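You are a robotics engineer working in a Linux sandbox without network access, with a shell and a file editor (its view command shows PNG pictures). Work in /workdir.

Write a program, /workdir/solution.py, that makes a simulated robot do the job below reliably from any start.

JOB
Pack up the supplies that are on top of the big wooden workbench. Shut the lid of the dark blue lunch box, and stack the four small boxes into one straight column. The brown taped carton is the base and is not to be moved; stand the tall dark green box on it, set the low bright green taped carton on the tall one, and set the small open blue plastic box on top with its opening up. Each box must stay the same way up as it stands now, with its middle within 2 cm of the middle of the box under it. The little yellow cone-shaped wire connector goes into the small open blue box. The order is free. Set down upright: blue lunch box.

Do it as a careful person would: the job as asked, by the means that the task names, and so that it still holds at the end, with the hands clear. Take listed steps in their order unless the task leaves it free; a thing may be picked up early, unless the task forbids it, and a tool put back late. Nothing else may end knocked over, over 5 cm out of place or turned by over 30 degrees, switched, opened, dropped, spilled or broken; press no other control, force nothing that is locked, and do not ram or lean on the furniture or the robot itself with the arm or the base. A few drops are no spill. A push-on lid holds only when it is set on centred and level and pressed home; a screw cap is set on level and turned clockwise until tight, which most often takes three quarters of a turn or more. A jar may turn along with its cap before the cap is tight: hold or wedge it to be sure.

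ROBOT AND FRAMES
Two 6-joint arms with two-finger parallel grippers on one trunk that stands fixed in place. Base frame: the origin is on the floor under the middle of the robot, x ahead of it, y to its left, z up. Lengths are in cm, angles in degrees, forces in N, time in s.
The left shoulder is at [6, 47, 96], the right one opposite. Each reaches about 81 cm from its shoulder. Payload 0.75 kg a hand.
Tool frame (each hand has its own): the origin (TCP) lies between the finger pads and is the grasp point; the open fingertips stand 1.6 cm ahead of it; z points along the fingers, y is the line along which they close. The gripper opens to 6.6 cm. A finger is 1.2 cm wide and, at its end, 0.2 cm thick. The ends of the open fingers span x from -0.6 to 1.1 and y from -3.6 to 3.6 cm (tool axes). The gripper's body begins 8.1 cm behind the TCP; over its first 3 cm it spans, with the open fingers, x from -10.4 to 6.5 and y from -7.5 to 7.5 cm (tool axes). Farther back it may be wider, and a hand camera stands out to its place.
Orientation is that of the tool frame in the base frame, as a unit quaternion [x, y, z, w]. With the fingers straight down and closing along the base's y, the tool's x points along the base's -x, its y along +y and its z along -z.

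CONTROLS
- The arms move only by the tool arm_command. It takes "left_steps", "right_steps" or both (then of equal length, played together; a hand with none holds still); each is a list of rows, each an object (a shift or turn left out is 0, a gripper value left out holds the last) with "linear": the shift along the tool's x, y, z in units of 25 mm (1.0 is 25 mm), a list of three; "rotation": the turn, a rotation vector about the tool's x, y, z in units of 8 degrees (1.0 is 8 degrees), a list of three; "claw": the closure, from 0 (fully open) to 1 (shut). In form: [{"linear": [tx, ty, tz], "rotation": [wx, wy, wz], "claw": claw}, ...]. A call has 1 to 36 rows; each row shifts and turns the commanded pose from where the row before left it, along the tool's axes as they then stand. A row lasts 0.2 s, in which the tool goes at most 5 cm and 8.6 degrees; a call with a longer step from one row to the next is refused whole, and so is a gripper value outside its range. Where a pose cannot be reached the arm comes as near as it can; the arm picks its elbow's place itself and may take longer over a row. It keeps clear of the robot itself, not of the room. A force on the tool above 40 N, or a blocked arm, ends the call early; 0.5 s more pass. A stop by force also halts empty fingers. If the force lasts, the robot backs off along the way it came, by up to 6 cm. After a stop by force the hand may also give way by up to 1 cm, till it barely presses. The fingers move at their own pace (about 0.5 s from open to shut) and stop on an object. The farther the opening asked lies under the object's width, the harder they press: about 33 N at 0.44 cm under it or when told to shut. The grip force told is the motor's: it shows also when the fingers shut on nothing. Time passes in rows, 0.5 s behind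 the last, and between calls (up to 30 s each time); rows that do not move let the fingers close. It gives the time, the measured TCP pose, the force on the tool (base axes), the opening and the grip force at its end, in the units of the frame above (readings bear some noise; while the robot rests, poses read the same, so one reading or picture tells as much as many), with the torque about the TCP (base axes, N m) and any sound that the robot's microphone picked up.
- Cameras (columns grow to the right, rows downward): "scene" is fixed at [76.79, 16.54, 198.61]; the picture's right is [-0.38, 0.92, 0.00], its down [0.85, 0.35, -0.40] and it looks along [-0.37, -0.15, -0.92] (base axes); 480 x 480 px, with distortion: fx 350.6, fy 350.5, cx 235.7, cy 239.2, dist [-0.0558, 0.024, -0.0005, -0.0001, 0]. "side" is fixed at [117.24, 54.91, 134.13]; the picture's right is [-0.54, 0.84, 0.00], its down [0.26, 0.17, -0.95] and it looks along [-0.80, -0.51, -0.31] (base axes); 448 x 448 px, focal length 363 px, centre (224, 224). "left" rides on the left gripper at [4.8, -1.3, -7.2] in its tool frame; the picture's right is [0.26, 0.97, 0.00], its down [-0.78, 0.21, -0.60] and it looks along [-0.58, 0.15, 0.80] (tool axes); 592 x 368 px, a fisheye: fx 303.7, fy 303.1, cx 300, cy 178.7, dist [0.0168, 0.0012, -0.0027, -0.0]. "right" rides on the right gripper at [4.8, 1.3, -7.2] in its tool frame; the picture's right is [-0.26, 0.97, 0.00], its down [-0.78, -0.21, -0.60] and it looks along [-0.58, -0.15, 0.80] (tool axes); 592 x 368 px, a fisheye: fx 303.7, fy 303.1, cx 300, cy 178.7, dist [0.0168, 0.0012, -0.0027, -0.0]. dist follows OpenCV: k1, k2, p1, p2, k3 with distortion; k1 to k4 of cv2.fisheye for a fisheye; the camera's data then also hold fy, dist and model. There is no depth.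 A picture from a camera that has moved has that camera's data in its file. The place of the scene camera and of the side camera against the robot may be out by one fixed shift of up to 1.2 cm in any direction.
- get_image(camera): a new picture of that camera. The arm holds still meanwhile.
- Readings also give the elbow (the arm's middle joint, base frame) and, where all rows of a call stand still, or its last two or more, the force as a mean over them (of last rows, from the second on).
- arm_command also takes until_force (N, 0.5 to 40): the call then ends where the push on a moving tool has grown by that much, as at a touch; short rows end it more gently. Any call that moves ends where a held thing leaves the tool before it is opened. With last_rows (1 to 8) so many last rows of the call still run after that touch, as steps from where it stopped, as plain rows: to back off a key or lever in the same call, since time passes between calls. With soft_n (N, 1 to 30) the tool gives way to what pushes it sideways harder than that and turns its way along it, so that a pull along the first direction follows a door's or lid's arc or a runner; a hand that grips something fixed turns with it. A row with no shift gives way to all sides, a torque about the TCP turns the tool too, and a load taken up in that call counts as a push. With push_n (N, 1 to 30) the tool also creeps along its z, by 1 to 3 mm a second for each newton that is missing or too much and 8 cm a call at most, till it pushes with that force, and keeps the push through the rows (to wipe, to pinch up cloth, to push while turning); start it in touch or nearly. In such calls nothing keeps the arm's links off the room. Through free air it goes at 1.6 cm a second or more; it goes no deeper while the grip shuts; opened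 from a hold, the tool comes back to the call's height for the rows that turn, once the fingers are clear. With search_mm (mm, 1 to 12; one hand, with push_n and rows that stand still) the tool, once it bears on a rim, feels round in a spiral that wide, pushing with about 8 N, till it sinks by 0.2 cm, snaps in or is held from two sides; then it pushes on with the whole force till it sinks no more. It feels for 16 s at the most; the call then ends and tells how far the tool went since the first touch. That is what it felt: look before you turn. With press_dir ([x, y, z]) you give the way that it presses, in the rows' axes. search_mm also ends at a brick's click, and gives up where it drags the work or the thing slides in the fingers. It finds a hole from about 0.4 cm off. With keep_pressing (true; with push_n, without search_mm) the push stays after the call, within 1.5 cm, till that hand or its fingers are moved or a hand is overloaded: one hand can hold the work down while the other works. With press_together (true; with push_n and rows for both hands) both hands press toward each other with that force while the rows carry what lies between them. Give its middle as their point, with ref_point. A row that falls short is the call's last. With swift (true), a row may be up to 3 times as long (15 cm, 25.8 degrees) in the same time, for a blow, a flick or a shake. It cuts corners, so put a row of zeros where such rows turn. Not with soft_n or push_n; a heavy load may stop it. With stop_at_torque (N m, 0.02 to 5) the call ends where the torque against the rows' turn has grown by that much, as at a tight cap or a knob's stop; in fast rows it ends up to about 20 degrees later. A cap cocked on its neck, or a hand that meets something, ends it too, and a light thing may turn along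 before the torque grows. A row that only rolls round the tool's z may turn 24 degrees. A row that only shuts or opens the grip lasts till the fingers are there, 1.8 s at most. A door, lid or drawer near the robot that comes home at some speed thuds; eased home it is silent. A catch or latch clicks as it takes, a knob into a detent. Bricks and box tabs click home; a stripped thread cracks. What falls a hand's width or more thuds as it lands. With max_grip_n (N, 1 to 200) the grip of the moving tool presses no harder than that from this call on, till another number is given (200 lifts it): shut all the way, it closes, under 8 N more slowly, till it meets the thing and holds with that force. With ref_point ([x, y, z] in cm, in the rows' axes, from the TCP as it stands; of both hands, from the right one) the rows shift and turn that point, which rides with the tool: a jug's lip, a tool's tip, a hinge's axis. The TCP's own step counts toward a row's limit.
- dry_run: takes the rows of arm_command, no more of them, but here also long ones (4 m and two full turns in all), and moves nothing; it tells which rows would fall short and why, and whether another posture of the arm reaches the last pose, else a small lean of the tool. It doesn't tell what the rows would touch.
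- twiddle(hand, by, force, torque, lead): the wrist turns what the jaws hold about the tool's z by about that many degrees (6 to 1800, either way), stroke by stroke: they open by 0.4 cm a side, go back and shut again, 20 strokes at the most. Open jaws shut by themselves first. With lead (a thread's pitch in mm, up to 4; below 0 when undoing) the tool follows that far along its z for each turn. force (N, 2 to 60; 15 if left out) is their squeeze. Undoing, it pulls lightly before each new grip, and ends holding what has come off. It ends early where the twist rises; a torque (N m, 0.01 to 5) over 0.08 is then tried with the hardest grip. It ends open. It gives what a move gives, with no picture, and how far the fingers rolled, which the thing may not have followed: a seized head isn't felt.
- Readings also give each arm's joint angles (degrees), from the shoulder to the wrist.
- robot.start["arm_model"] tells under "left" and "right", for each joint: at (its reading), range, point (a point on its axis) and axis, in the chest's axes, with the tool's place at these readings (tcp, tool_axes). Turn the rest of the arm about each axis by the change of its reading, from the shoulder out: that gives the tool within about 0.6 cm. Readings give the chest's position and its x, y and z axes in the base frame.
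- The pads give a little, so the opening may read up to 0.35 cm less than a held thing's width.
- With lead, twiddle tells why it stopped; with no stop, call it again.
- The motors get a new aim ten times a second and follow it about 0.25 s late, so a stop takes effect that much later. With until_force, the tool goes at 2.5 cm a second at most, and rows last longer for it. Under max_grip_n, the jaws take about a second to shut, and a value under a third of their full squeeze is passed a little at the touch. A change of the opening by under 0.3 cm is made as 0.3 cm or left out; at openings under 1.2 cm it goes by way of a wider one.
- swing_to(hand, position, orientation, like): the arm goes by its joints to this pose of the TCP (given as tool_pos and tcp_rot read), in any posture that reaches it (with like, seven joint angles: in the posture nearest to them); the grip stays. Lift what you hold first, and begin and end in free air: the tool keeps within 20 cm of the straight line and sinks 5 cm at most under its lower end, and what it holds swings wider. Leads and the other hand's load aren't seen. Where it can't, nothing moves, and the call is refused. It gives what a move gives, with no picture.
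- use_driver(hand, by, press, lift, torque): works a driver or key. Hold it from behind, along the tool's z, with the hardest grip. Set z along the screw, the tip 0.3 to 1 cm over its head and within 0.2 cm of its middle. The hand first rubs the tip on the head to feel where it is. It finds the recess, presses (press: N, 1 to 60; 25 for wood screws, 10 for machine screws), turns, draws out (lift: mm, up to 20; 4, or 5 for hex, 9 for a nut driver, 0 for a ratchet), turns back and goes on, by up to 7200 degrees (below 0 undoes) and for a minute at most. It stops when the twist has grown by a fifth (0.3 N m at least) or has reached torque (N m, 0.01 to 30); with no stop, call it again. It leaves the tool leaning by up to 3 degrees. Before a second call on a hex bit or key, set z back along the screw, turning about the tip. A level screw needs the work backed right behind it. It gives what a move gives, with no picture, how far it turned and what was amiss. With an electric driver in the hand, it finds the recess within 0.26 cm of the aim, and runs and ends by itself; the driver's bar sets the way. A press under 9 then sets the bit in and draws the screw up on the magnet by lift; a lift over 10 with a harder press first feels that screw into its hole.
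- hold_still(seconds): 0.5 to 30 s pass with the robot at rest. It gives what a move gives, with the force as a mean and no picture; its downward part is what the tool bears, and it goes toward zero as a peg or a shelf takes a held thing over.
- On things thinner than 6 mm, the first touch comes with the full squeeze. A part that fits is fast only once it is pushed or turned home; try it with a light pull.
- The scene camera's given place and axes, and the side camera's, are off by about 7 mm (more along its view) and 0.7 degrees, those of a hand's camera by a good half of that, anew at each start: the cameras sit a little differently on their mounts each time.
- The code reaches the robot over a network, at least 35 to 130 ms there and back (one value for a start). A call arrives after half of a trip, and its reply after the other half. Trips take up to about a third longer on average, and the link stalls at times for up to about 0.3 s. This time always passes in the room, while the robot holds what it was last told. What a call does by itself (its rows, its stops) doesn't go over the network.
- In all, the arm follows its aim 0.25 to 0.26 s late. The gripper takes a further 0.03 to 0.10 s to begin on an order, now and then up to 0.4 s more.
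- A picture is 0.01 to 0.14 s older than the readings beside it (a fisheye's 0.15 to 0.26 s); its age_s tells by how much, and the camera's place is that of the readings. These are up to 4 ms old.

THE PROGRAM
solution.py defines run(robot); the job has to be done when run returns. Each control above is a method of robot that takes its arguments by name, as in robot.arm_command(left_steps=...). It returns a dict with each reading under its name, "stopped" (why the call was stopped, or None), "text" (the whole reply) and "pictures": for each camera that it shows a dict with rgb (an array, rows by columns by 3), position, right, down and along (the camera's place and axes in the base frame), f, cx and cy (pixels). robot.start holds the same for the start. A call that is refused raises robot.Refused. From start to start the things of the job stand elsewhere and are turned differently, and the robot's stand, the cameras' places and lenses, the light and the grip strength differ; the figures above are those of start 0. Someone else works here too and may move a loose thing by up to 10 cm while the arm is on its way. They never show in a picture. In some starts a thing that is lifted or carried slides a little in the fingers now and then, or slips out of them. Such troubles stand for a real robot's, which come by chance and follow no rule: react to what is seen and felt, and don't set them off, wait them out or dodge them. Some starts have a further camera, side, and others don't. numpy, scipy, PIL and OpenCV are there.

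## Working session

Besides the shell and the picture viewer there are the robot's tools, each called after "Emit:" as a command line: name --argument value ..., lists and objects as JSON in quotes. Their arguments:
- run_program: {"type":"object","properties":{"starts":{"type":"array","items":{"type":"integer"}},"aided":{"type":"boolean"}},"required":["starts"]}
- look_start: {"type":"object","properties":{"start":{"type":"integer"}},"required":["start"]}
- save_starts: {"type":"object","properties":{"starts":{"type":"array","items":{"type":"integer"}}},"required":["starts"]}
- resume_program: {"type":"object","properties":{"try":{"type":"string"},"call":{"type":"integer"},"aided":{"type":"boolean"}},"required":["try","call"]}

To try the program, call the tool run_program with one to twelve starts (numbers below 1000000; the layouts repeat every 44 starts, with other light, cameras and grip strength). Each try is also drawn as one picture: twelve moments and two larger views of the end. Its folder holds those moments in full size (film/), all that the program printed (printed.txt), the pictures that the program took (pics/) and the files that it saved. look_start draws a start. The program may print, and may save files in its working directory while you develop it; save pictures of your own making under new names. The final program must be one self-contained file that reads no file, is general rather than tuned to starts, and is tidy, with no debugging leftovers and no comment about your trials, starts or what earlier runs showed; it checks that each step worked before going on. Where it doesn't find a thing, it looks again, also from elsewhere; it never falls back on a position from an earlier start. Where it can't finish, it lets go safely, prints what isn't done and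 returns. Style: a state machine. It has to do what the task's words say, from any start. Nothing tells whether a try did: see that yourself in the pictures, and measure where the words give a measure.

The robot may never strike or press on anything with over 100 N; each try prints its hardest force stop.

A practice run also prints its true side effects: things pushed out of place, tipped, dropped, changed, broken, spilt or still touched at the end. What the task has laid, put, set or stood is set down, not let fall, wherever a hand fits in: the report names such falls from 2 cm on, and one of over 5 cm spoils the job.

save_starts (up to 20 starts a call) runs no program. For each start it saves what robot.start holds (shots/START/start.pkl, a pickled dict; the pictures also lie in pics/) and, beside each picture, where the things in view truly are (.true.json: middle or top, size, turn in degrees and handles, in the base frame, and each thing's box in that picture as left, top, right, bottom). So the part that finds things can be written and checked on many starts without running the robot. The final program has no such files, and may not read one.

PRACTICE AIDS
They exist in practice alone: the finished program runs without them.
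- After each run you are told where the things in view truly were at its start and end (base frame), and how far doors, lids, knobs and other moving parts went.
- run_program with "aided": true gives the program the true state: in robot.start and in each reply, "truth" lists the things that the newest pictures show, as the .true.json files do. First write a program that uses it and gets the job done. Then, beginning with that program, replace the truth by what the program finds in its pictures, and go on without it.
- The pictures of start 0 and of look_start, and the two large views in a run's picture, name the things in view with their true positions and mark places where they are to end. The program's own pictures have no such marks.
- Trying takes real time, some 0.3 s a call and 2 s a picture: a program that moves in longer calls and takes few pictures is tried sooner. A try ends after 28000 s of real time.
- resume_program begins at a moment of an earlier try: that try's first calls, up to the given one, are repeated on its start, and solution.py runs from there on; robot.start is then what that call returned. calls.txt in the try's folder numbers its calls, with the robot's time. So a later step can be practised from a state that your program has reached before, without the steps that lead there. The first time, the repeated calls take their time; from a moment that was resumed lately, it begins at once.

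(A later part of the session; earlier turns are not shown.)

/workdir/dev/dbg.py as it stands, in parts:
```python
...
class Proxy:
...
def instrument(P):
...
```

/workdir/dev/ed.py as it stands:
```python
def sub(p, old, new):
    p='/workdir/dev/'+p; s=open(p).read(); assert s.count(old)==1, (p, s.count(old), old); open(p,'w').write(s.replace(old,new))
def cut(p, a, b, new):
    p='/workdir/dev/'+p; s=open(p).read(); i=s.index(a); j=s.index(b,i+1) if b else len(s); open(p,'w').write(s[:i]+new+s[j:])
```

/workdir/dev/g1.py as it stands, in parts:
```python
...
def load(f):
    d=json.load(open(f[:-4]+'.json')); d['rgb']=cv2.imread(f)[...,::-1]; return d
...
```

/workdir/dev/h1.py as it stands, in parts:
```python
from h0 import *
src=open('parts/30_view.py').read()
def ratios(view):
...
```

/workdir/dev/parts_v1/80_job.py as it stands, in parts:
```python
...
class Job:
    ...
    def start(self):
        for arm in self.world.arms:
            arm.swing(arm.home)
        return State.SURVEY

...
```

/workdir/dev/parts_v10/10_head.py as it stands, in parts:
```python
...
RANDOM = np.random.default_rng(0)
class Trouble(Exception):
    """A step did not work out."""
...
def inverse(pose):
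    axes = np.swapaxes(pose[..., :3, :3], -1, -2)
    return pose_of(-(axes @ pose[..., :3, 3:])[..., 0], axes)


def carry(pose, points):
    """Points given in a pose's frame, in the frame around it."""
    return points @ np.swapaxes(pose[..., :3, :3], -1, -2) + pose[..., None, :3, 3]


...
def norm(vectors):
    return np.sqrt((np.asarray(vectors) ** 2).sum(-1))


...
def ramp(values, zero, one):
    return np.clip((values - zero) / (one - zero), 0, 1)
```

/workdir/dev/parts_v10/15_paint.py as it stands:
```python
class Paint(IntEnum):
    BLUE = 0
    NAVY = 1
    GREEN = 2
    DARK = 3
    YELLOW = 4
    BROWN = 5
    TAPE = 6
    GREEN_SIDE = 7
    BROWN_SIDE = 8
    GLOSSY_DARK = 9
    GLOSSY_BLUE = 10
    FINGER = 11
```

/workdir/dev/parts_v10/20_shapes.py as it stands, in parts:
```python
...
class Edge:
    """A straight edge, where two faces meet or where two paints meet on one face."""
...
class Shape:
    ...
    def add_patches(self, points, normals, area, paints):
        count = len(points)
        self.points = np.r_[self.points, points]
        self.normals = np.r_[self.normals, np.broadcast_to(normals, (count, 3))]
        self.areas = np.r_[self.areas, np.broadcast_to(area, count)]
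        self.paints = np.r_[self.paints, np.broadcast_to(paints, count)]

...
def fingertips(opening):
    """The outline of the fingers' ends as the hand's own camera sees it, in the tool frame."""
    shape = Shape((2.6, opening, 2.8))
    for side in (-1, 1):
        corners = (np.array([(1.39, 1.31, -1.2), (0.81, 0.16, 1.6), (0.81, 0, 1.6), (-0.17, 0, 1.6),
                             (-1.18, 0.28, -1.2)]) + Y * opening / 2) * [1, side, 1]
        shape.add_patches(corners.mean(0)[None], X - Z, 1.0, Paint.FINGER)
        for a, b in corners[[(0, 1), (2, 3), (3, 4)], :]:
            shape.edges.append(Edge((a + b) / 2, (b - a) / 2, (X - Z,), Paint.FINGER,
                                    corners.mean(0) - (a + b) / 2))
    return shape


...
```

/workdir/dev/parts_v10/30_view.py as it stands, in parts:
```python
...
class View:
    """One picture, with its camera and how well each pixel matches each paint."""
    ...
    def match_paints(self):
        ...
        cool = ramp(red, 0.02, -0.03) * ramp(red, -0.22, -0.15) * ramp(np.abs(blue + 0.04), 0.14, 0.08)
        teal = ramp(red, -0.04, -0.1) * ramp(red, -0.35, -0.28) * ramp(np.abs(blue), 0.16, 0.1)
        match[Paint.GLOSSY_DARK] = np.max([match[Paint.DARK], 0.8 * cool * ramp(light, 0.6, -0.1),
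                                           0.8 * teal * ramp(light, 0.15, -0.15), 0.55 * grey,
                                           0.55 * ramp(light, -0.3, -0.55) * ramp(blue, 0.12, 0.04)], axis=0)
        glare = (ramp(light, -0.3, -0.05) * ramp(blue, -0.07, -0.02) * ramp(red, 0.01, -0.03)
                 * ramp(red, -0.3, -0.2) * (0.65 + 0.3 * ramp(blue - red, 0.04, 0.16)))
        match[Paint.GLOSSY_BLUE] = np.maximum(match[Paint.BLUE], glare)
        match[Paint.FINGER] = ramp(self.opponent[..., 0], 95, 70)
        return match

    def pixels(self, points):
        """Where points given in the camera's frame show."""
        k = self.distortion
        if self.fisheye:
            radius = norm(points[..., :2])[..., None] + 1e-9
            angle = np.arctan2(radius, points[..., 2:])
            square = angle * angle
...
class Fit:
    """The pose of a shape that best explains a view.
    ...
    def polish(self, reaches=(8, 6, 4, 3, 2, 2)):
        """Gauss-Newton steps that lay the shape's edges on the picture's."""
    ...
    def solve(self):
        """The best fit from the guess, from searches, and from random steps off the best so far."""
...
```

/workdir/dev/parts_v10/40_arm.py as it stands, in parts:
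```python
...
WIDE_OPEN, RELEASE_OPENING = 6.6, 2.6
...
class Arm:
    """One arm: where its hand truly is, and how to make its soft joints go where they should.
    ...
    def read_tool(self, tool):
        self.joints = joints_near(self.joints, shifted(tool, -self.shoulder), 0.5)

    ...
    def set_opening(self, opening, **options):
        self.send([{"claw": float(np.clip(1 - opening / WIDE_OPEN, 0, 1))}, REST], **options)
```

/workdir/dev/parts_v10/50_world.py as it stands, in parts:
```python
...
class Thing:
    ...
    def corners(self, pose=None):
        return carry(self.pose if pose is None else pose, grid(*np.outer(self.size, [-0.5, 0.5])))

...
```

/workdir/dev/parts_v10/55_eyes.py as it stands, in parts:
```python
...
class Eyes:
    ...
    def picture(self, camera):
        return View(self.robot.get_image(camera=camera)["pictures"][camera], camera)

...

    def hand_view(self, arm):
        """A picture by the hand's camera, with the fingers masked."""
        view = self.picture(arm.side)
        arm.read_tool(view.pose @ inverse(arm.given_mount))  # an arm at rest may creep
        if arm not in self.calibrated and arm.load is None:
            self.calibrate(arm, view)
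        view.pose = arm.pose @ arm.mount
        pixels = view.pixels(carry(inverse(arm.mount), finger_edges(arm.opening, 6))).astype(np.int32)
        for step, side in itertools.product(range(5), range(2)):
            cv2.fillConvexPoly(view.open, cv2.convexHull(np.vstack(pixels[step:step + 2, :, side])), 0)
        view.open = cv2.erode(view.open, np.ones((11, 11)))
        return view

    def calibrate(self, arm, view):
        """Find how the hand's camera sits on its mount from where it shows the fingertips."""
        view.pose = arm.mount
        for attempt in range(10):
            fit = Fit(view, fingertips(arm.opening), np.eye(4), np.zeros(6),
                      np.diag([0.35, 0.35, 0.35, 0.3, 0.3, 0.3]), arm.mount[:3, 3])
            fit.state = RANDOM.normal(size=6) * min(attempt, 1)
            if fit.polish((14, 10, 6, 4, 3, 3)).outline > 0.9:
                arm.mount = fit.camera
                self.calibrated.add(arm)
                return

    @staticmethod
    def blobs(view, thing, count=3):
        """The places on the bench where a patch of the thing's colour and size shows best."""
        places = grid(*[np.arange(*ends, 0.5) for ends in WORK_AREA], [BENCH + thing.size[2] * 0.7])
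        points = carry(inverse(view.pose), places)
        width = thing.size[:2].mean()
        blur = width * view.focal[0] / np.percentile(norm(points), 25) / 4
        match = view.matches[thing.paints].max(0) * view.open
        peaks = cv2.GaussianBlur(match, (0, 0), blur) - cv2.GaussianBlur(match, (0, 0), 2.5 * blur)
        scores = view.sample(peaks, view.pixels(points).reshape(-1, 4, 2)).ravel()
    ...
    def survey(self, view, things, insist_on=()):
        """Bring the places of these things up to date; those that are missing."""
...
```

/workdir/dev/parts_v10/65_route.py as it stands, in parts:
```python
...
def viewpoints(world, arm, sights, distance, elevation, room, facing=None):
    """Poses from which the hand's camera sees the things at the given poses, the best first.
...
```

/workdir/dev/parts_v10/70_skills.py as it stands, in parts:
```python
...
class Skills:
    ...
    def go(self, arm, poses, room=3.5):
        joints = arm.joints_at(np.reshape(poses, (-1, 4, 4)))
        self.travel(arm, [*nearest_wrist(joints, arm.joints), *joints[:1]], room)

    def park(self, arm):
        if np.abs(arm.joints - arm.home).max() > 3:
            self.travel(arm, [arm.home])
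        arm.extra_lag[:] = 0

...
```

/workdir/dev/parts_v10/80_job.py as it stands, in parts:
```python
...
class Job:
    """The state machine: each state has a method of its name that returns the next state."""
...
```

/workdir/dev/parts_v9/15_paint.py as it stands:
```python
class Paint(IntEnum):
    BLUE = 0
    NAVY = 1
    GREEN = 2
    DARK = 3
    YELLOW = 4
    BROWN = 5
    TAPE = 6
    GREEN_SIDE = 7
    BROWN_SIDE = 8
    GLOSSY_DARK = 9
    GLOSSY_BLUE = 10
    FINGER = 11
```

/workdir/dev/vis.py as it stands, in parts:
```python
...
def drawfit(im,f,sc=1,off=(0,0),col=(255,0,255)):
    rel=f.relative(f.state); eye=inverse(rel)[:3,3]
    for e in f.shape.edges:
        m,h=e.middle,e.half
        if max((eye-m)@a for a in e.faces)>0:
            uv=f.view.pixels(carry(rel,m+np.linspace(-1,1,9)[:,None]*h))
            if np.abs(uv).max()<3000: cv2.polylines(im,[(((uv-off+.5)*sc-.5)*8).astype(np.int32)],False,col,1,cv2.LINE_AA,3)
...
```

```bash
cd /workdir/dev; cat > q2.py <<'E'
from vis import *
from PIL import Image
class R: start=pickle.load(open('/workdir/shots/0/start.pkl','rb'))
MOUNT={s:Arm(R,s).given_mount for s in('left','right')}
def view_of(f,side):
    p=json.load(open(f[:-3]+'json')); p['rgb']=np.array(Image.open(f).convert('RGB')); v=View(p,side); v.pose=MOUNT[side]; return v
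def mk(v,o,side,d=(.35,.35,.35,.3,.3,.3)): return Fit(v,fingertips(o),np.eye(4),np.zeros(6),np.diag(d),MOUNT[side][:3,3])
PTS=np.array([(0.3,-3.3,1.6),(0.3,3.3,1.6),(0,-3.6,-1.2),(0,3.6,-1.2)])
def tips(v,cam): return v.pixels(carry(inverse(cam),PTS))
if __name__=='__main__':
  k=int(sys.argv[1]); res={}
  for run,side,fs in pickle.load(open('calset.pkl','rb'))[k::2]:
    vs=[(view_of(f,side),o) for f,o in fs]; al=[]
    for v,o in vs:
        rows=[]
        for a in range(30):
            f=mk(v,o,side); f.state=RANDOM.normal(size=6)*min(a,1)*(1 if a<10 else 1.4); f.polish((14,10,6,4,3,3)); rows.append((f.outline,f.fill,f.state,f.camera))
        al.append(rows)
    best=None
    for rows in al:
        st=max(rows,key=lambda r:r[0])[2]; fl=[]
        for v,o in vs: f=mk(v,o,side); f.state=st; fl.append(f.polish((2,2)))
        sc=np.mean([f.outline for f in fl])
        if best is None or sc>best[0]: best=(sc,np.median([tips(v,f.camera) for f in fl],0),[f.outline for f in fl],np.median([f.state for f in fl],0))
    res[run,side]=(best,[[(r[0],r[1],norm(tips(vs[0][0],r[3])-best[1]).max(),norm(r[2])) for r in rows] for rows in al])
  pickle.dump(res,open(f'cal{k}.pkl','wb'))
E
time (python3 q2.py 0 & python3 q2.py 1; wait)
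cat > q3.py <<'E'
import pickle,numpy as np
np.set_printoptions(linewidth=200,suppress=True,precision=2)
res={**pickle.load(open('cal0.pkl','rb')),**pickle.load(open('cal1.pkl','rb'))}
print('consensus',np.sort([b[0] for b,_ in res.values()])[:15])
A=[np.array(r) for _,al in res.values() for r in al]
def old(r):
    g=np.flatnonzero(r[:10,0]>.9); return r[g[0],2] if len(g) else -1
e=np.array([old(r) for r in A]); print(len(e),'old: none',(e<0).sum(),'err>3',(e>3).sum(),'>6',(e>6).sum(),'>10',(e>10).sum())
b=np.array([r[r[:,0].argmax()] for r in A]); print('best of 30: err>3',(b[:,2]>3).sum(),'>6',(b[:,2]>6).sum(),'>10',(b[:,2]>10).sum()); print(b[b[:,2]>4])
a=np.concatenate(A); print('hit rate',np.sort([(r[:,2]<3).mean() for r in A])[:30])
for t in(.9,.93,.95,.97,.99): print(t,'right',((a[:,0]>t)&(a[:,2]<3)).sum(),'3-6',((a[:,0]>t)&(a[:,2]>3)&(a[:,2]<6)).sum(),'wrong',((a[:,0]>t)&(a[:,2]>6)).sum())
E
python3 q3.py
```

```text
consensus [0.6  0.79 0.81 0.81 0.82 0.82 0.82 0.82 0.82 0.84 0.84 0.84 0.85 0.85 0.85]
511 old: none 156 err>3 24 >6 24 >10 24
best of 30: err>3 106 >6 104 >10 102
[[ 0.51  0.76 11.93  4.42]
 [ 0.89  0.62 44.15  7.11]
 [ 0.75  0.56  7.99  2.2 ]
 [ 0.8   0.66 38.59  7.06]
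 [ 0.88  1.   23.8   3.27]
 [ 0.87  1.   23.46  3.12]
 [ 0.91  0.63 41.21  7.04]
 [ 0.91  0.6  37.7   5.17]
 [ 0.91  0.6  38.02  5.26]
 [ 0.88  0.94 25.2   3.46]
 [ 0.9   0.87 25.32  3.51]
 [ 0.9   0.85 25.26  3.5 ]
 [ 0.92  0.61 43.34  7.66]
 [ 0.87  0.68 43.81  7.65]
 [ 0.72  0.56  4.36  2.05]
 [ 0.9   0.65 32.28  5.39]
 [ 0.89  0.59 33.23  5.57]
 [ 0.91  0.87 22.95  4.23]
 [ 0.87  0.61 36.24  5.52]
 [ 0.88  0.94 21.47  4.97]
 [ 0.91  0.67 36.62  5.21]
 [ 0.9   0.58 35.23  6.04]
 [ 0.83  0.53 46.99  5.73]
 [ 0.84  0.58 35.47  5.97]
 [ 0.91  0.59 41.33  6.45]
 [ 0.83  0.58 49.98  6.43]
 [ 0.85  0.6  34.66  5.65]
 [ 0.9   1.   23.51  3.91]
 [ 0.89  1.   23.45  3.82]
 [ 0.88  0.6  35.05  5.74]
 [ 0.89  0.62 39.02  6.21]
 [ 0.88  0.62 39.29  6.13]
 [ 0.91  0.64 42.36  6.81]
 [ 0.9   0.88 24.59  4.43]
 [ 0.88  1.   24.51  4.38]
 [ 0.82  0.64 52.27  6.59]
 [ 0.93  0.66 39.64  5.66]
 [ 0.9   0.61 39.23  5.48]
 [ 0.83  0.64 41.33  7.66]
 [ 0.88  0.51 24.89  4.4 ]
 [ 0.9   0.91 24.67  4.43]
 [ 0.74  0.61 10.08  6.5 ]
 [ 0.85  0.61 11.82  7.21]
 [ 0.84  0.61 11.72  7.2 ]
 [ 0.86  0.61 11.67  7.21]
 [ 0.84  0.61 11.89  7.24]
 [ 0.86  1.   27.53  3.75]
 [ 0.89  1.   27.52  3.77]
 [ 0.9   0.61 41.7   6.82]
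 [ 0.73  0.56  4.21  2.07]
 [ 0.93  0.68 39.59  5.66]
 [ 0.84  0.61 37.37  4.63]
 [ 0.92  0.66 39.65  5.67]
 [ 0.86  0.61 38.14  5.  ]
 [ 0.9   0.62 40.11  5.37]
 [ 0.89  0.6  40.25  5.38]
 [ 0.86  0.62 37.77  6.02]
 [ 0.88  0.62 37.71  6.02]
 [ 0.87  0.63 38.66  6.83]
 [ 0.75  0.55  9.85  2.1 ]
 [ 0.89  1.   24.63  5.01]
 [ 0.89  0.64 42.7   7.28]
 [ 0.89  0.61 35.71  5.3 ]
 [ 0.91  0.61 35.66  5.29]
 [ 0.9   1.   21.02  4.26]
 [ 0.91  0.62 38.1   6.17]
 [ 0.88  0.67 41.62  6.8 ]
 [ 0.91  0.61 37.9   6.43]
 [ 0.91  0.59 37.9   6.45]
 [ 0.87  0.63 42.18  7.23]
 [ 0.87  0.58 29.53  5.92]
 [ 0.87  0.63 42.13  7.19]
 [ 0.9   1.   21.56  3.51]
 [ 0.91  1.   21.63  3.52]
 [ 0.89  1.   27.56  6.05]
 [ 0.92  0.6  34.87  4.28]
 [ 0.91  0.6  34.77  4.24]
 [ 0.65  0.6  25.21  3.04]
 [ 0.76  0.95 15.09  2.68]
 [ 0.95  1.   21.25  1.69]
 [ 0.98  0.78 22.95  1.64]
 [ 1.    0.82 22.98  1.67]
 [ 0.99  1.   22.94  1.69]
 [ 0.81  0.44 33.01  7.  ]
 [ 0.9   0.44 20.29  4.18]
 [ 0.88  0.4  19.29  4.7 ]
 [ 0.99  0.64 26.35  2.78]
 [ 0.91  0.65 25.75  4.18]
 [ 0.88  0.44 25.95  4.22]
 [ 0.88  0.53 24.43  4.95]
 [ 0.91  0.58 25.77  4.16]
 [ 0.87  0.68 25.9   4.21]
 [ 0.88  0.54 25.93  4.2 ]
 [ 0.8   0.57 25.33  5.37]
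 [ 0.89  0.63 25.02  5.42]
 [ 0.84  0.54 30.42  6.59]
 [ 0.89  0.44 21.29  4.18]
 [ 0.6   0.77 17.38  2.65]
 [ 0.88  1.   20.62  2.99]
 [ 0.89  0.45 27.04  4.28]
 [ 0.84  0.43 28.69  4.74]
 [ 0.88  0.43 24.26  5.  ]
 [ 0.81  0.63 23.7   3.8 ]
 [ 0.88  0.7  23.41  3.85]
 [ 0.9   0.46 23.52  3.26]
 [ 0.9   0.52 22.95  2.53]]
hit rate [0.   0.   0.   0.   0.   0.   0.   0.   0.   0.   0.   0.   0.   0.   0.   0.03 0.03 0.03 0.03 0.03 0.03 0.03 0.03 0.03 0.03 0.03 0.03 0.03 0.03 0.03]
0.9 right 3748 3-6 0 wrong 224
0.93 right 3476 3-6 0 wrong 23
0.95 right 3254 3-6 0 wrong 21
0.97 right 2950 3-6 0 wrong 21
0.99 right 2141 3-6 0 wrong 9
real	4m26.212s
user	7m45.292s
sys	0m1.903s
```

```bash
cd /workdir/dev; sed -n '/^class Shape/,/^def /p' parts/20_shapes.py | head -32; python3 - <<'E'
from ed import *
sub('parts/15_paint.py','    FINGER = 11\n','    FINGER = 11\n    BEHIND_FINGER = 12\n')
sub('parts/30_view.py','''        match[Paint.FINGER] = ramp(self.opponent[..., 0], 95, 70)
        return match
''','''        return match

    def mark_fingers(self, before):
        """Take for the fingers whatever differs from a picture in which they stood elsewhere."""
        gain = np.median((self.rgb + 4) / (before.rgb + 4))
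        moved = ramp(norm(cv2.GaussianBlur(self.opponent - gain * before.opponent, (0, 0), 1.2)), 8, 20)
        self.matches[Paint.FINGER], self.matches[Paint.BEHIND_FINGER] = moved, 1 - moved
''')
sub('parts/20_shapes.py','''        shape.add_patches(corners.mean(0)[None], X - Z, 1.0, Paint.FINGER)
        for a, b in corners[[(0, 1), (2, 3), (3, 4)], :]:
            shape.edges.append(Edge((a + b) / 2, (b - a) / 2, (X - Z,), Paint.FINGER,
                                    corners.mean(0) - (a + b) / 2))
''','''        middle = corners.mean(0)
        for a, b in corners[[(0, 1), (2, 3), (3, 4)], :]:
            shape.edges.append(Edge((a + b) / 2, (b - a) / 2, (X - Z,), Paint.FINGER, middle - (a + b) / 2))
            for share, paint in itertools.product((0.1, 0.25, 0.5), (Paint.FINGER, Paint.BEHIND_FINGER)):
                rim = np.linspace(a, b, 12)
                points = rim + (share if paint is Paint.FINGER else -share) * (middle - rim)
                shape.add_patches(points, X - Z, 0.05, paint)
''')
cut('parts/55_eyes.py','    def hand_view(self, arm):','        view.pose = arm.pose @ arm.mount','''    def hand_view(self, arm):
        """A picture by the hand's camera, with the fingers masked."""
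        if arm not in self.calibrated:
            self.calibrate(arm)
        view = self.picture(arm.side)
        arm.read_tool(view.pose @ inverse(arm.given_mount))  # an arm at rest may creep
''')
cut('parts/55_eyes.py','    def calibrate(self, arm, view):','    @staticmethod\n    def blobs','''    def calibrate(self, arm):
        """Find how an empty hand's camera sits on its mount from where it shows the fingertips."""
        arm.set_opening(0, max_grip_n=10)
        shut = self.picture(arm.side)
        arm.set_opening(WIDE_OPEN)
        view = self.picture(arm.side)
        view.mark_fingers(shut)
        view.pose = arm.given_mount
        fit = Fit(view, fingertips(arm.opening), np.eye(4), np.zeros(6),
                  np.diag([0.45, 0.45, 0.45, 0.3, 0.3, 0.3]), arm.given_mount[:3, 3]).solve()
        if fit.outline < 0.8 or fit.fill < 0.75:
            raise Trouble(f"the {arm.side} hand's camera does not show its fingers clearly")
        arm.mount = fit.camera
        self.calibrated.add(arm)

''')
E
sed -n '/def hand_view/,/def blobs/p' parts/55_eyes.py | head -14
cat > x11.py <<'E'
def run(robot):
    P = Proxy(robot); instrument(P); j = Job(P); j.survey(); w = j.world
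    for arm in w.arms:
        for k in range(3):
            w.setbacks = 3 * k
            box = sorted(w.boxes[1:], key=lambda box: norm(box.middle - arm.shoulder))[k == 2]
            try:
                j.skills.go(arm, viewpoints(w, arm, [(box, box.pose)], 36, 45, 7)[:4], 7.5)
                j.eyes.calibrate(arm)
            except Trouble as e: print(e)
        j.skills.park(arm)
E
./mk.sh x11.py
```

```text
class Shape:
    """What a camera sees of a thing: small coloured patches of its surface, and its edges."""

    def __init__(self, size):
        self.size = np.array(size, float)
        self.points, self.normals = np.zeros((0, 3)), np.zeros((0, 3))
        self.areas, self.paints = np.zeros(0), np.zeros(0, int)
        self.edges = []

    def add_patches(self, points, normals, area, paints):
        count = len(points)
        self.points = np.r_[self.points, points]
        self.normals = np.r_[self.normals, np.broadcast_to(normals, (count, 3))]
        self.areas = np.r_[self.areas, np.broadcast_to(area, count)]
        self.paints = np.r_[self.paints, np.broadcast_to(paints, count)]

    def add_block(self, size, paint_at, spacing, pose=np.eye(4)):
        """The six faces of a block; paint_at(points, normal) tells their colours."""
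        size = np.array(size, float)
        for axis, side in itertools.product(range(3), (-1, 1)):
            ranges = [cells(length, spacing) for length in size]
            ranges[axis] = [side * size[axis] / 2]
            points, normal = grid(*ranges), side * np.eye(3)[axis]
            self.add_patches(carry(pose, points), pose[:3, :3] @ normal,
                             size.prod() / size[axis] / len(points), paint_at(points, normal))

    def add_prism(self, ring, height, paint, spacing, pose, taper=1.0):
        """A solid on a convex ring of floor points; its top is the ring shrunk to `taper`."""
        low, high = carry(pose, ring), carry(pose, ring * taper + Z * height)
        axis, foot, head = pose[:3, 2], low.mean(0), high.mean(0)
        sides = np.cross(np.roll(low, -1, 0) - low, high - low)
        normals = sides / norm(sides)[:, None]
    def hand_view(self, arm):
        """A picture by the hand's camera, with the fingers masked."""
        if arm not in self.calibrated:
            self.calibrate(arm)
        view = self.picture(arm.side)
        arm.read_tool(view.pose @ inverse(arm.given_mount))  # an arm at rest may creep
        view.pose = arm.pose @ arm.mount
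        pixels = view.pixels(carry(inverse(arm.mount), finger_edges(arm.opening, 6))).astype(np.int32)
        for step, side in itertools.product(range(5), range(2)):
            cv2.fillConvexPoly(view.open, cv2.convexHull(np.vstack(pixels[step:step + 2, :, side])), 0)
        view.open = cv2.erode(view.open, np.ones((11, 11)))
        return view

    def calibrate(self, arm):
2345 ../solution.py
```

Emit:
run_program --starts '[211,212,199,13,176,181,186,190]' --aided true

```text
start 211: the program ran to its end; ended at 90 s after 39 calls; force stops 0; side effects: none; picture: runs/061_start211/film.png
truly, at the start (base frame, cm): lunch box lid middle [42.8, -49.0, 101.0], turned to 105.0 degrees (shut 0.0, open 105.0); screw box middle [67.1, -20.3, 97.5], turned 0.0 degrees; box of cabinet screws middle [61.5, -6.0, 93.0], turned 87.0 degrees; box of brads middle [48.4, 3.1, 92.0], turned 0.0 degrees; wall box middle [66.0, 30.2, 93.5], turned 0.0 degrees; wire connector middle [57.3, 5.0, 91.2], turned 21.0 degrees
truly, at the end (base frame, cm): lunch box lid middle [42.8, -49.0, 101.0], turned to 105.0 degrees (shut 0.0, open 105.0); screw box middle [67.1, -20.3, 97.5], turned 0.0 degrees; box of cabinet screws middle [61.5, -6.0, 93.0], turned 87.0 degrees; box of brads middle [48.4, 3.1, 92.0], turned 0.0 degrees; wall box middle [66.0, 30.2, 93.5], turned 0.0 degrees; wire connector middle [57.3, 5.0, 91.2], turned 21.0 degrees; lunch box middle [54.0, -49.0, 92.1], turned 90.0 degrees
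truly, parts that move: lunch box lid turns from 0 (shut) to 105 (open) degrees: 105 at the start, 105 to 105 on the way, 105 at the end
the right hand's camera does not show its fingers clearly

start 212: the program ran to its end; ended at 88 s after 44 calls; force stops 0; side effects: none; picture: runs/061_start212/film.png
truly, at the start (base frame, cm): lunch box lid middle [42.8, -39.0, 101.0], turned to 105.0 degrees (shut 0.0, open 105.0); screw box middle [61.5, -10.0, 97.5], turned 0.0 degrees; box of cabinet screws middle [57.5, 0.8, 93.0], turned 165.0 degrees; box of brads middle [60.3, 9.9, 92.0], turned 0.0 degrees; wall box middle [61.4, 37.8, 93.5], turned 0.0 degrees; wire connector middle [56.5, 32.3, 91.2], turned 96.0 degrees; lunch box middle [54.0, -39.0, 92.1], turned 90.0 degrees
truly, at the end (base frame, cm): lunch box lid middle [42.8, -39.0, 101.0], turned to 105.0 degrees (shut 0.0, open 105.0); screw box middle [61.5, -10.0, 97.5], turned 0.0 degrees; box of cabinet screws middle [57.5, 0.8, 93.0], turned 165.0 degrees; box of brads middle [60.3, 9.9, 92.0], turned 0.0 degrees; wall box middle [61.4, 37.8, 93.5], turned 0.0 degrees; wire connector middle [56.5, 32.3, 91.2], turned 96.0 degrees; lunch box middle [54.0, -39.0, 92.1], turned 90.0 degrees
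truly, parts that move: lunch box lid turns from 0 (shut) to 105 (open) degrees: 105 at the start, 105 to 105 on the way, 105 at the end
the left hand's camera does not show its fingers clearly

start 199: the program ran to its end; ended at 93 s after 39 calls; force stops 0; side effects: none; picture: runs/061_start199/film.png
truly, at the start (base frame, cm): lunch box lid middle [42.8, -49.0, 101.0], turned to 105.0 degrees (shut 0.0, open 105.0); screw box middle [56.7, -25.3, 97.5], turned 0.0 degrees; box of cabinet screws middle [66.2, -7.7, 93.0], turned 27.0 degrees; box of brads middle [53.2, 5.9, 92.0], turned 0.0 degrees; wall box middle [62.2, 13.5, 93.5], turned 0.0 degrees; wire connector middle [47.1, 25.9, 91.2], turned -93.0 degrees
truly, at the end (base frame, cm): lunch box lid middle [42.8, -49.0, 101.0], turned to 105.0 degrees (shut 0.0, open 105.0); screw box middle [56.7, -25.3, 97.5], turned 0.0 degrees; box of cabinet screws middle [66.2, -7.7, 93.0], turned 27.0 degrees; box of brads middle [53.2, 5.9, 92.0], turned 0.0 degrees; wall box middle [62.2, 13.5, 93.5], turned 0.0 degrees; wire connector middle [47.1, 25.9, 91.2], turned -93.0 degrees; lunch box middle [54.0, -49.0, 92.1], turned 90.0 degrees
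truly, parts that move: lunch box lid turns from 0 (shut) to 105 (open) degrees: 105 at the start, 105 to 105 on the way, 105 at the end

start 13: the program ran to its end; ended at 105 s after 53 calls; force stops 0; side effects: none; picture: runs/061_start13/film.png
truly, at the start (base frame, cm): lunch box lid middle [42.8, -34.0, 101.0], turned to 105.0 degrees (shut 0.0, open 105.0); screw box middle [56.3, -6.4, 97.5], turned 0.0 degrees; box of cabinet screws middle [58.9, 3.9, 93.0], turned -5.0 degrees; box of brads middle [59.3, 14.4, 92.0], turned 0.0 degrees; wall box middle [59.8, 33.1, 93.5], turned 0.0 degrees; wire connector middle [46.6, 29.9, 91.2], turned 48.0 degrees; lunch box middle [54.0, -34.0, 92.1], turned 90.0 degrees
truly, at the end (base frame, cm): lunch box lid middle [42.8, -34.0, 101.0], turned to 105.0 degrees (shut 0.0, open 105.0); screw box middle [56.3, -6.4, 97.5], turned 0.0 degrees; box of cabinet screws middle [58.9, 3.9, 93.0], turned -5.0 degrees; box of brads middle [59.3, 14.4, 92.0], turned 0.0 degrees; wall box middle [59.8, 33.1, 93.5], turned 0.0 degrees; wire connector middle [46.6, 29.9, 91.2], turned 48.0 degrees; lunch box middle [54.0, -34.0, 92.1], turned 90.0 degrees
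truly, parts that move: lunch box lid turns from 0 (shut) to 105 (open) degrees: 105 at the start, 105 to 105 on the way, 105 at the end

start 176: the program ran to its end; ended at 95 s after 46 calls; force stops 0; side effects: none; picture: runs/061_start176/film.png
truly, at the start (base frame, cm): lunch box lid middle [42.8, -39.0, 101.0], turned to 105.0 degrees (shut 0.0, open 105.0); screw box middle [49.0, -18.6, 97.5], turned 0.0 degrees; box of cabinet screws middle [64.9, -6.8, 93.0], turned -127.0 degrees; box of brads middle [66.4, 12.7, 92.0], turned 0.0 degrees; wall box middle [60.7, 43.8, 93.5], turned 0.0 degrees; wire connector middle [62.1, 24.6, 91.2], turned 125.0 degrees
truly, at the end (base frame, cm): lunch box lid middle [42.8, -39.0, 101.0], turned to 105.0 degrees (shut 0.0, open 105.0); screw box middle [49.0, -18.6, 97.5], turned 0.0 degrees; box of cabinet screws middle [64.9, -6.8, 93.0], turned -127.0 degrees; box of brads middle [66.4, 12.7, 92.0], turned 0.0 degrees; wall box middle [60.7, 43.8, 93.5], turned 0.0 degrees; wire connector middle [62.1, 24.6, 91.2], turned 125.0 degrees; lunch box middle [54.0, -39.0, 92.1], turned 90.0 degrees
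truly, parts that move: lunch box lid turns from 0 (shut) to 105 (open) degrees: 105 at the start, 105 to 105 on the way, 105 at the end
the right hand's camera does not show its fingers clearly

start 181: the program ran to its end; ended at 105 s after 49 calls; force stops 0; side effects: none; picture: runs/061_start181/film.png
truly, at the start (base frame, cm): lunch box lid middle [47.8, -34.0, 101.0], turned to 105.0 degrees (shut 0.0, open 105.0); screw box middle [58.5, -3.6, 97.5], turned 0.0 degrees; box of cabinet screws middle [57.4, 7.9, 93.0], turned 112.0 degrees; box of brads middle [69.3, 9.7, 92.0], turned 0.0 degrees; wall box middle [66.7, 42.8, 93.5], turned 0.0 degrees; wire connector middle [58.8, 26.2, 91.2], turned 49.0 degrees; lunch box middle [59.0, -34.0, 92.1], turned 90.0 degrees
truly, at the end (base frame, cm): lunch box lid middle [47.8, -34.0, 101.0], turned to 105.0 degrees (shut 0.0, open 105.0); screw box middle [58.5, -3.6, 97.5], turned 0.0 degrees; box of cabinet screws middle [57.4, 7.9, 93.0], turned 112.0 degrees; box of brads middle [69.3, 9.7, 92.0], turned 0.0 degrees; wall box middle [66.7, 42.8, 93.5], turned 0.0 degrees; wire connector middle [58.8, 26.2, 91.2], turned 49.0 degrees
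truly, parts that move: lunch box lid turns from 0 (shut) to 105 (open) degrees: 105 at the start, 105 to 105 on the way, 105 at the end

start 186: the program ran to its end; ended at 92 s after 37 calls; force stops 0; side effects: none; picture: runs/061_start186/film.png
truly, at the start (base frame, cm): lunch box lid middle [47.8, -34.0, 101.0], turned to 105.0 degrees (shut 0.0, open 105.0); screw box middle [62.6, -18.0, 97.5], turned 0.0 degrees; box of cabinet screws middle [62.2, 2.0, 93.0], turned -46.0 degrees; box of brads middle [62.7, 18.9, 92.0], turned 0.0 degrees; wall box middle [69.1, 45.7, 93.5], turned 0.0 degrees; wire connector middle [57.3, 36.7, 91.2], turned -49.0 degrees; lunch box middle [59.0, -34.0, 92.1], turned 90.0 degrees
truly, at the end (base frame, cm): lunch box lid middle [47.8, -34.0, 101.0], turned to 105.0 degrees (shut 0.0, open 105.0); screw box middle [62.6, -18.0, 97.5], turned 0.0 degrees; box of cabinet screws middle [62.2, 2.0, 93.0], turned -46.0 degrees; box of brads middle [62.7, 18.9, 92.0], turned 0.0 degrees; wall box middle [69.1, 45.7, 93.5], turned 0.0 degrees; wire connector middle [57.3, 36.7, 91.2], turned -49.0 degrees; lunch box middle [59.0, -34.0, 92.1], turned 90.0 degrees
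truly, parts that move: lunch box lid turns from 0 (shut) to 105 (open) degrees: 105 at the start, 105 to 105 on the way, 105 at the end

start 190: the program ran to its end; ended at 102 s after 42 calls; force stops 0; side effects: none; picture: runs/061_start190/film.png
truly, at the start (base frame, cm): lunch box lid middle [42.8, -39.0, 101.0], turned to 105.0 degrees (shut 0.0, open 105.0); screw box middle [49.1, -2.3, 97.5], turned 0.0 degrees; box of cabinet screws middle [62.4, -1.9, 93.0], turned 23.0 degrees; box of brads middle [48.3, 12.5, 92.0], turned 0.0 degrees; wall box middle [55.1, 34.1, 93.5], turned 0.0 degrees; wire connector middle [62.1, 24.7, 91.2], turned 43.0 degrees
truly, at the end (base frame, cm): lunch box lid middle [42.8, -39.0, 101.0], turned to 105.0 degrees (shut 0.0, open 105.0); screw box middle [49.1, -2.3, 97.5], turned 0.0 degrees; box of cabinet screws middle [62.4, -1.9, 93.0], turned 23.0 degrees; box of brads middle [48.3, 12.5, 92.0], turned 0.0 degrees; wall box middle [55.1, 34.1, 93.5], turned 0.0 degrees; wire connector middle [62.1, 24.7, 91.2], turned 43.0 degrees; lunch box middle [54.0, -39.0, 92.1], turned 90.0 degrees
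truly, parts that move: lunch box lid turns from 0 (shut) to 105 (open) degrees: 105 at the start, 105 to 105 on the way, 105 at the end
```

```bash
cd /workdir/dev; cat > q4.py <<'E'
from q2 import *
def pairs():
    for d in sorted(glob.glob('/workdir/runs/061_start*')):
        for side in('left','right'):
            fs=sorted(glob.glob(f'{d}/pics/*_{side}.png'))[1:]
            yield d[18:],side,list(zip(fs[::2],fs[1::2]))
def cal(a,b,side):
    v=view_of(b,side); v.mark_fingers(view_of(a,side)); return mk(v,6.6,side,(.45,.45,.45,.3,.3,.3)).solve()
if __name__=='__main__':
  tiles=[]
  for run,side,ps in pairs():
    fl=[cal(a,b,side) for a,b in ps]; T=np.array([tips(f.view,f.camera) for f in fl]); med=np.median(T,0)
    print(run,side,' | '.join('o%.2f f%.2f e%4.1f'%(f.outline,f.fill,norm(t-med).max()) for f,t in zip(fl,T)))
    for f,t in zip(fl,T):
        if f.outline<.8 or f.fill<.75 or norm(t-med).max()>3:
            im=f.view.rgb.astype(np.uint8); m=np.dstack([f.view.matches[Paint.FINGER]*200]*3).astype(np.uint8); drawfit(im,f); drawfit(m,f); tiles.append(np.vstack([im[60:270,130:470],m[60:270,130:470]]))
  if tiles: cv2.imwrite('m1.png',np.hstack(tiles[:4])[...,::-1])
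E
time python3 q4.py
```

```text
start13 left o0.97 f0.83 e 0.0 | o0.96 f0.82 e 0.9 | o0.97 f0.78 e 0.1
start13 right o1.00 f0.79 e 0.0 | o1.00 f0.81 e 0.3 | o0.99 f0.81 e 0.8
start176 left o0.96 f0.81 e 0.3 | o0.98 f0.79 e 0.0 | o0.99 f0.76 e 0.6
start176 right o1.00 f0.82 e 0.9 | o1.00 f0.82 e 0.1 | o1.00 f0.70 e 0.5
start181 left o0.88 f0.83 e 0.2 | o0.98 f0.82 e 0.1 | o0.92 f0.84 e 0.1
start181 right o0.96 f0.84 e 0.1 | o0.97 f0.85 e 0.0 | o0.95 f0.84 e 0.9
start186 left o0.99 f0.86 e 0.0 | o0.92 f0.84 e 0.5 | o0.92 f0.88 e 0.5
start186 right o0.98 f0.81 e 0.0 | o0.96 f0.79 e 1.1 | o0.98 f0.82 e 0.1
start190 left o0.95 f0.84 e 0.1 | o0.86 f0.83 e 0.0 | o0.91 f0.83 e 1.1
start190 right o0.99 f0.80 e 0.7 | o1.00 f0.84 e 0.2 | o0.97 f0.81 e 0.1
start199 left o0.98 f0.81 e 0.0 | o0.97 f0.76 e 0.6 | o0.90 f0.76 e 1.0
start199 right o0.98 f0.83 e 0.1 | o0.97 f0.84 e 0.0 | o1.00 f0.82 e 1.1
start211 left o0.99 f0.84 e 0.0 | o1.00 f0.85 e 0.5 | o1.00 f0.85 e 0.3
start211 right o0.99 f0.81 e 0.1 | o1.00 f0.78 e 0.2 | o0.97 f0.73 e 0.2
start212 left o0.95 f0.82 e 0.5 | o0.92 f0.80 e 0.1 | o0.86 f0.73 e21.1
start212 right o0.97 f0.87 e 0.1 | o0.98 f0.90 e 0.4 | o1.00 f0.85 e 0.4
real	0m40.112s
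user	0m38.522s
sys	0m2.218s
```

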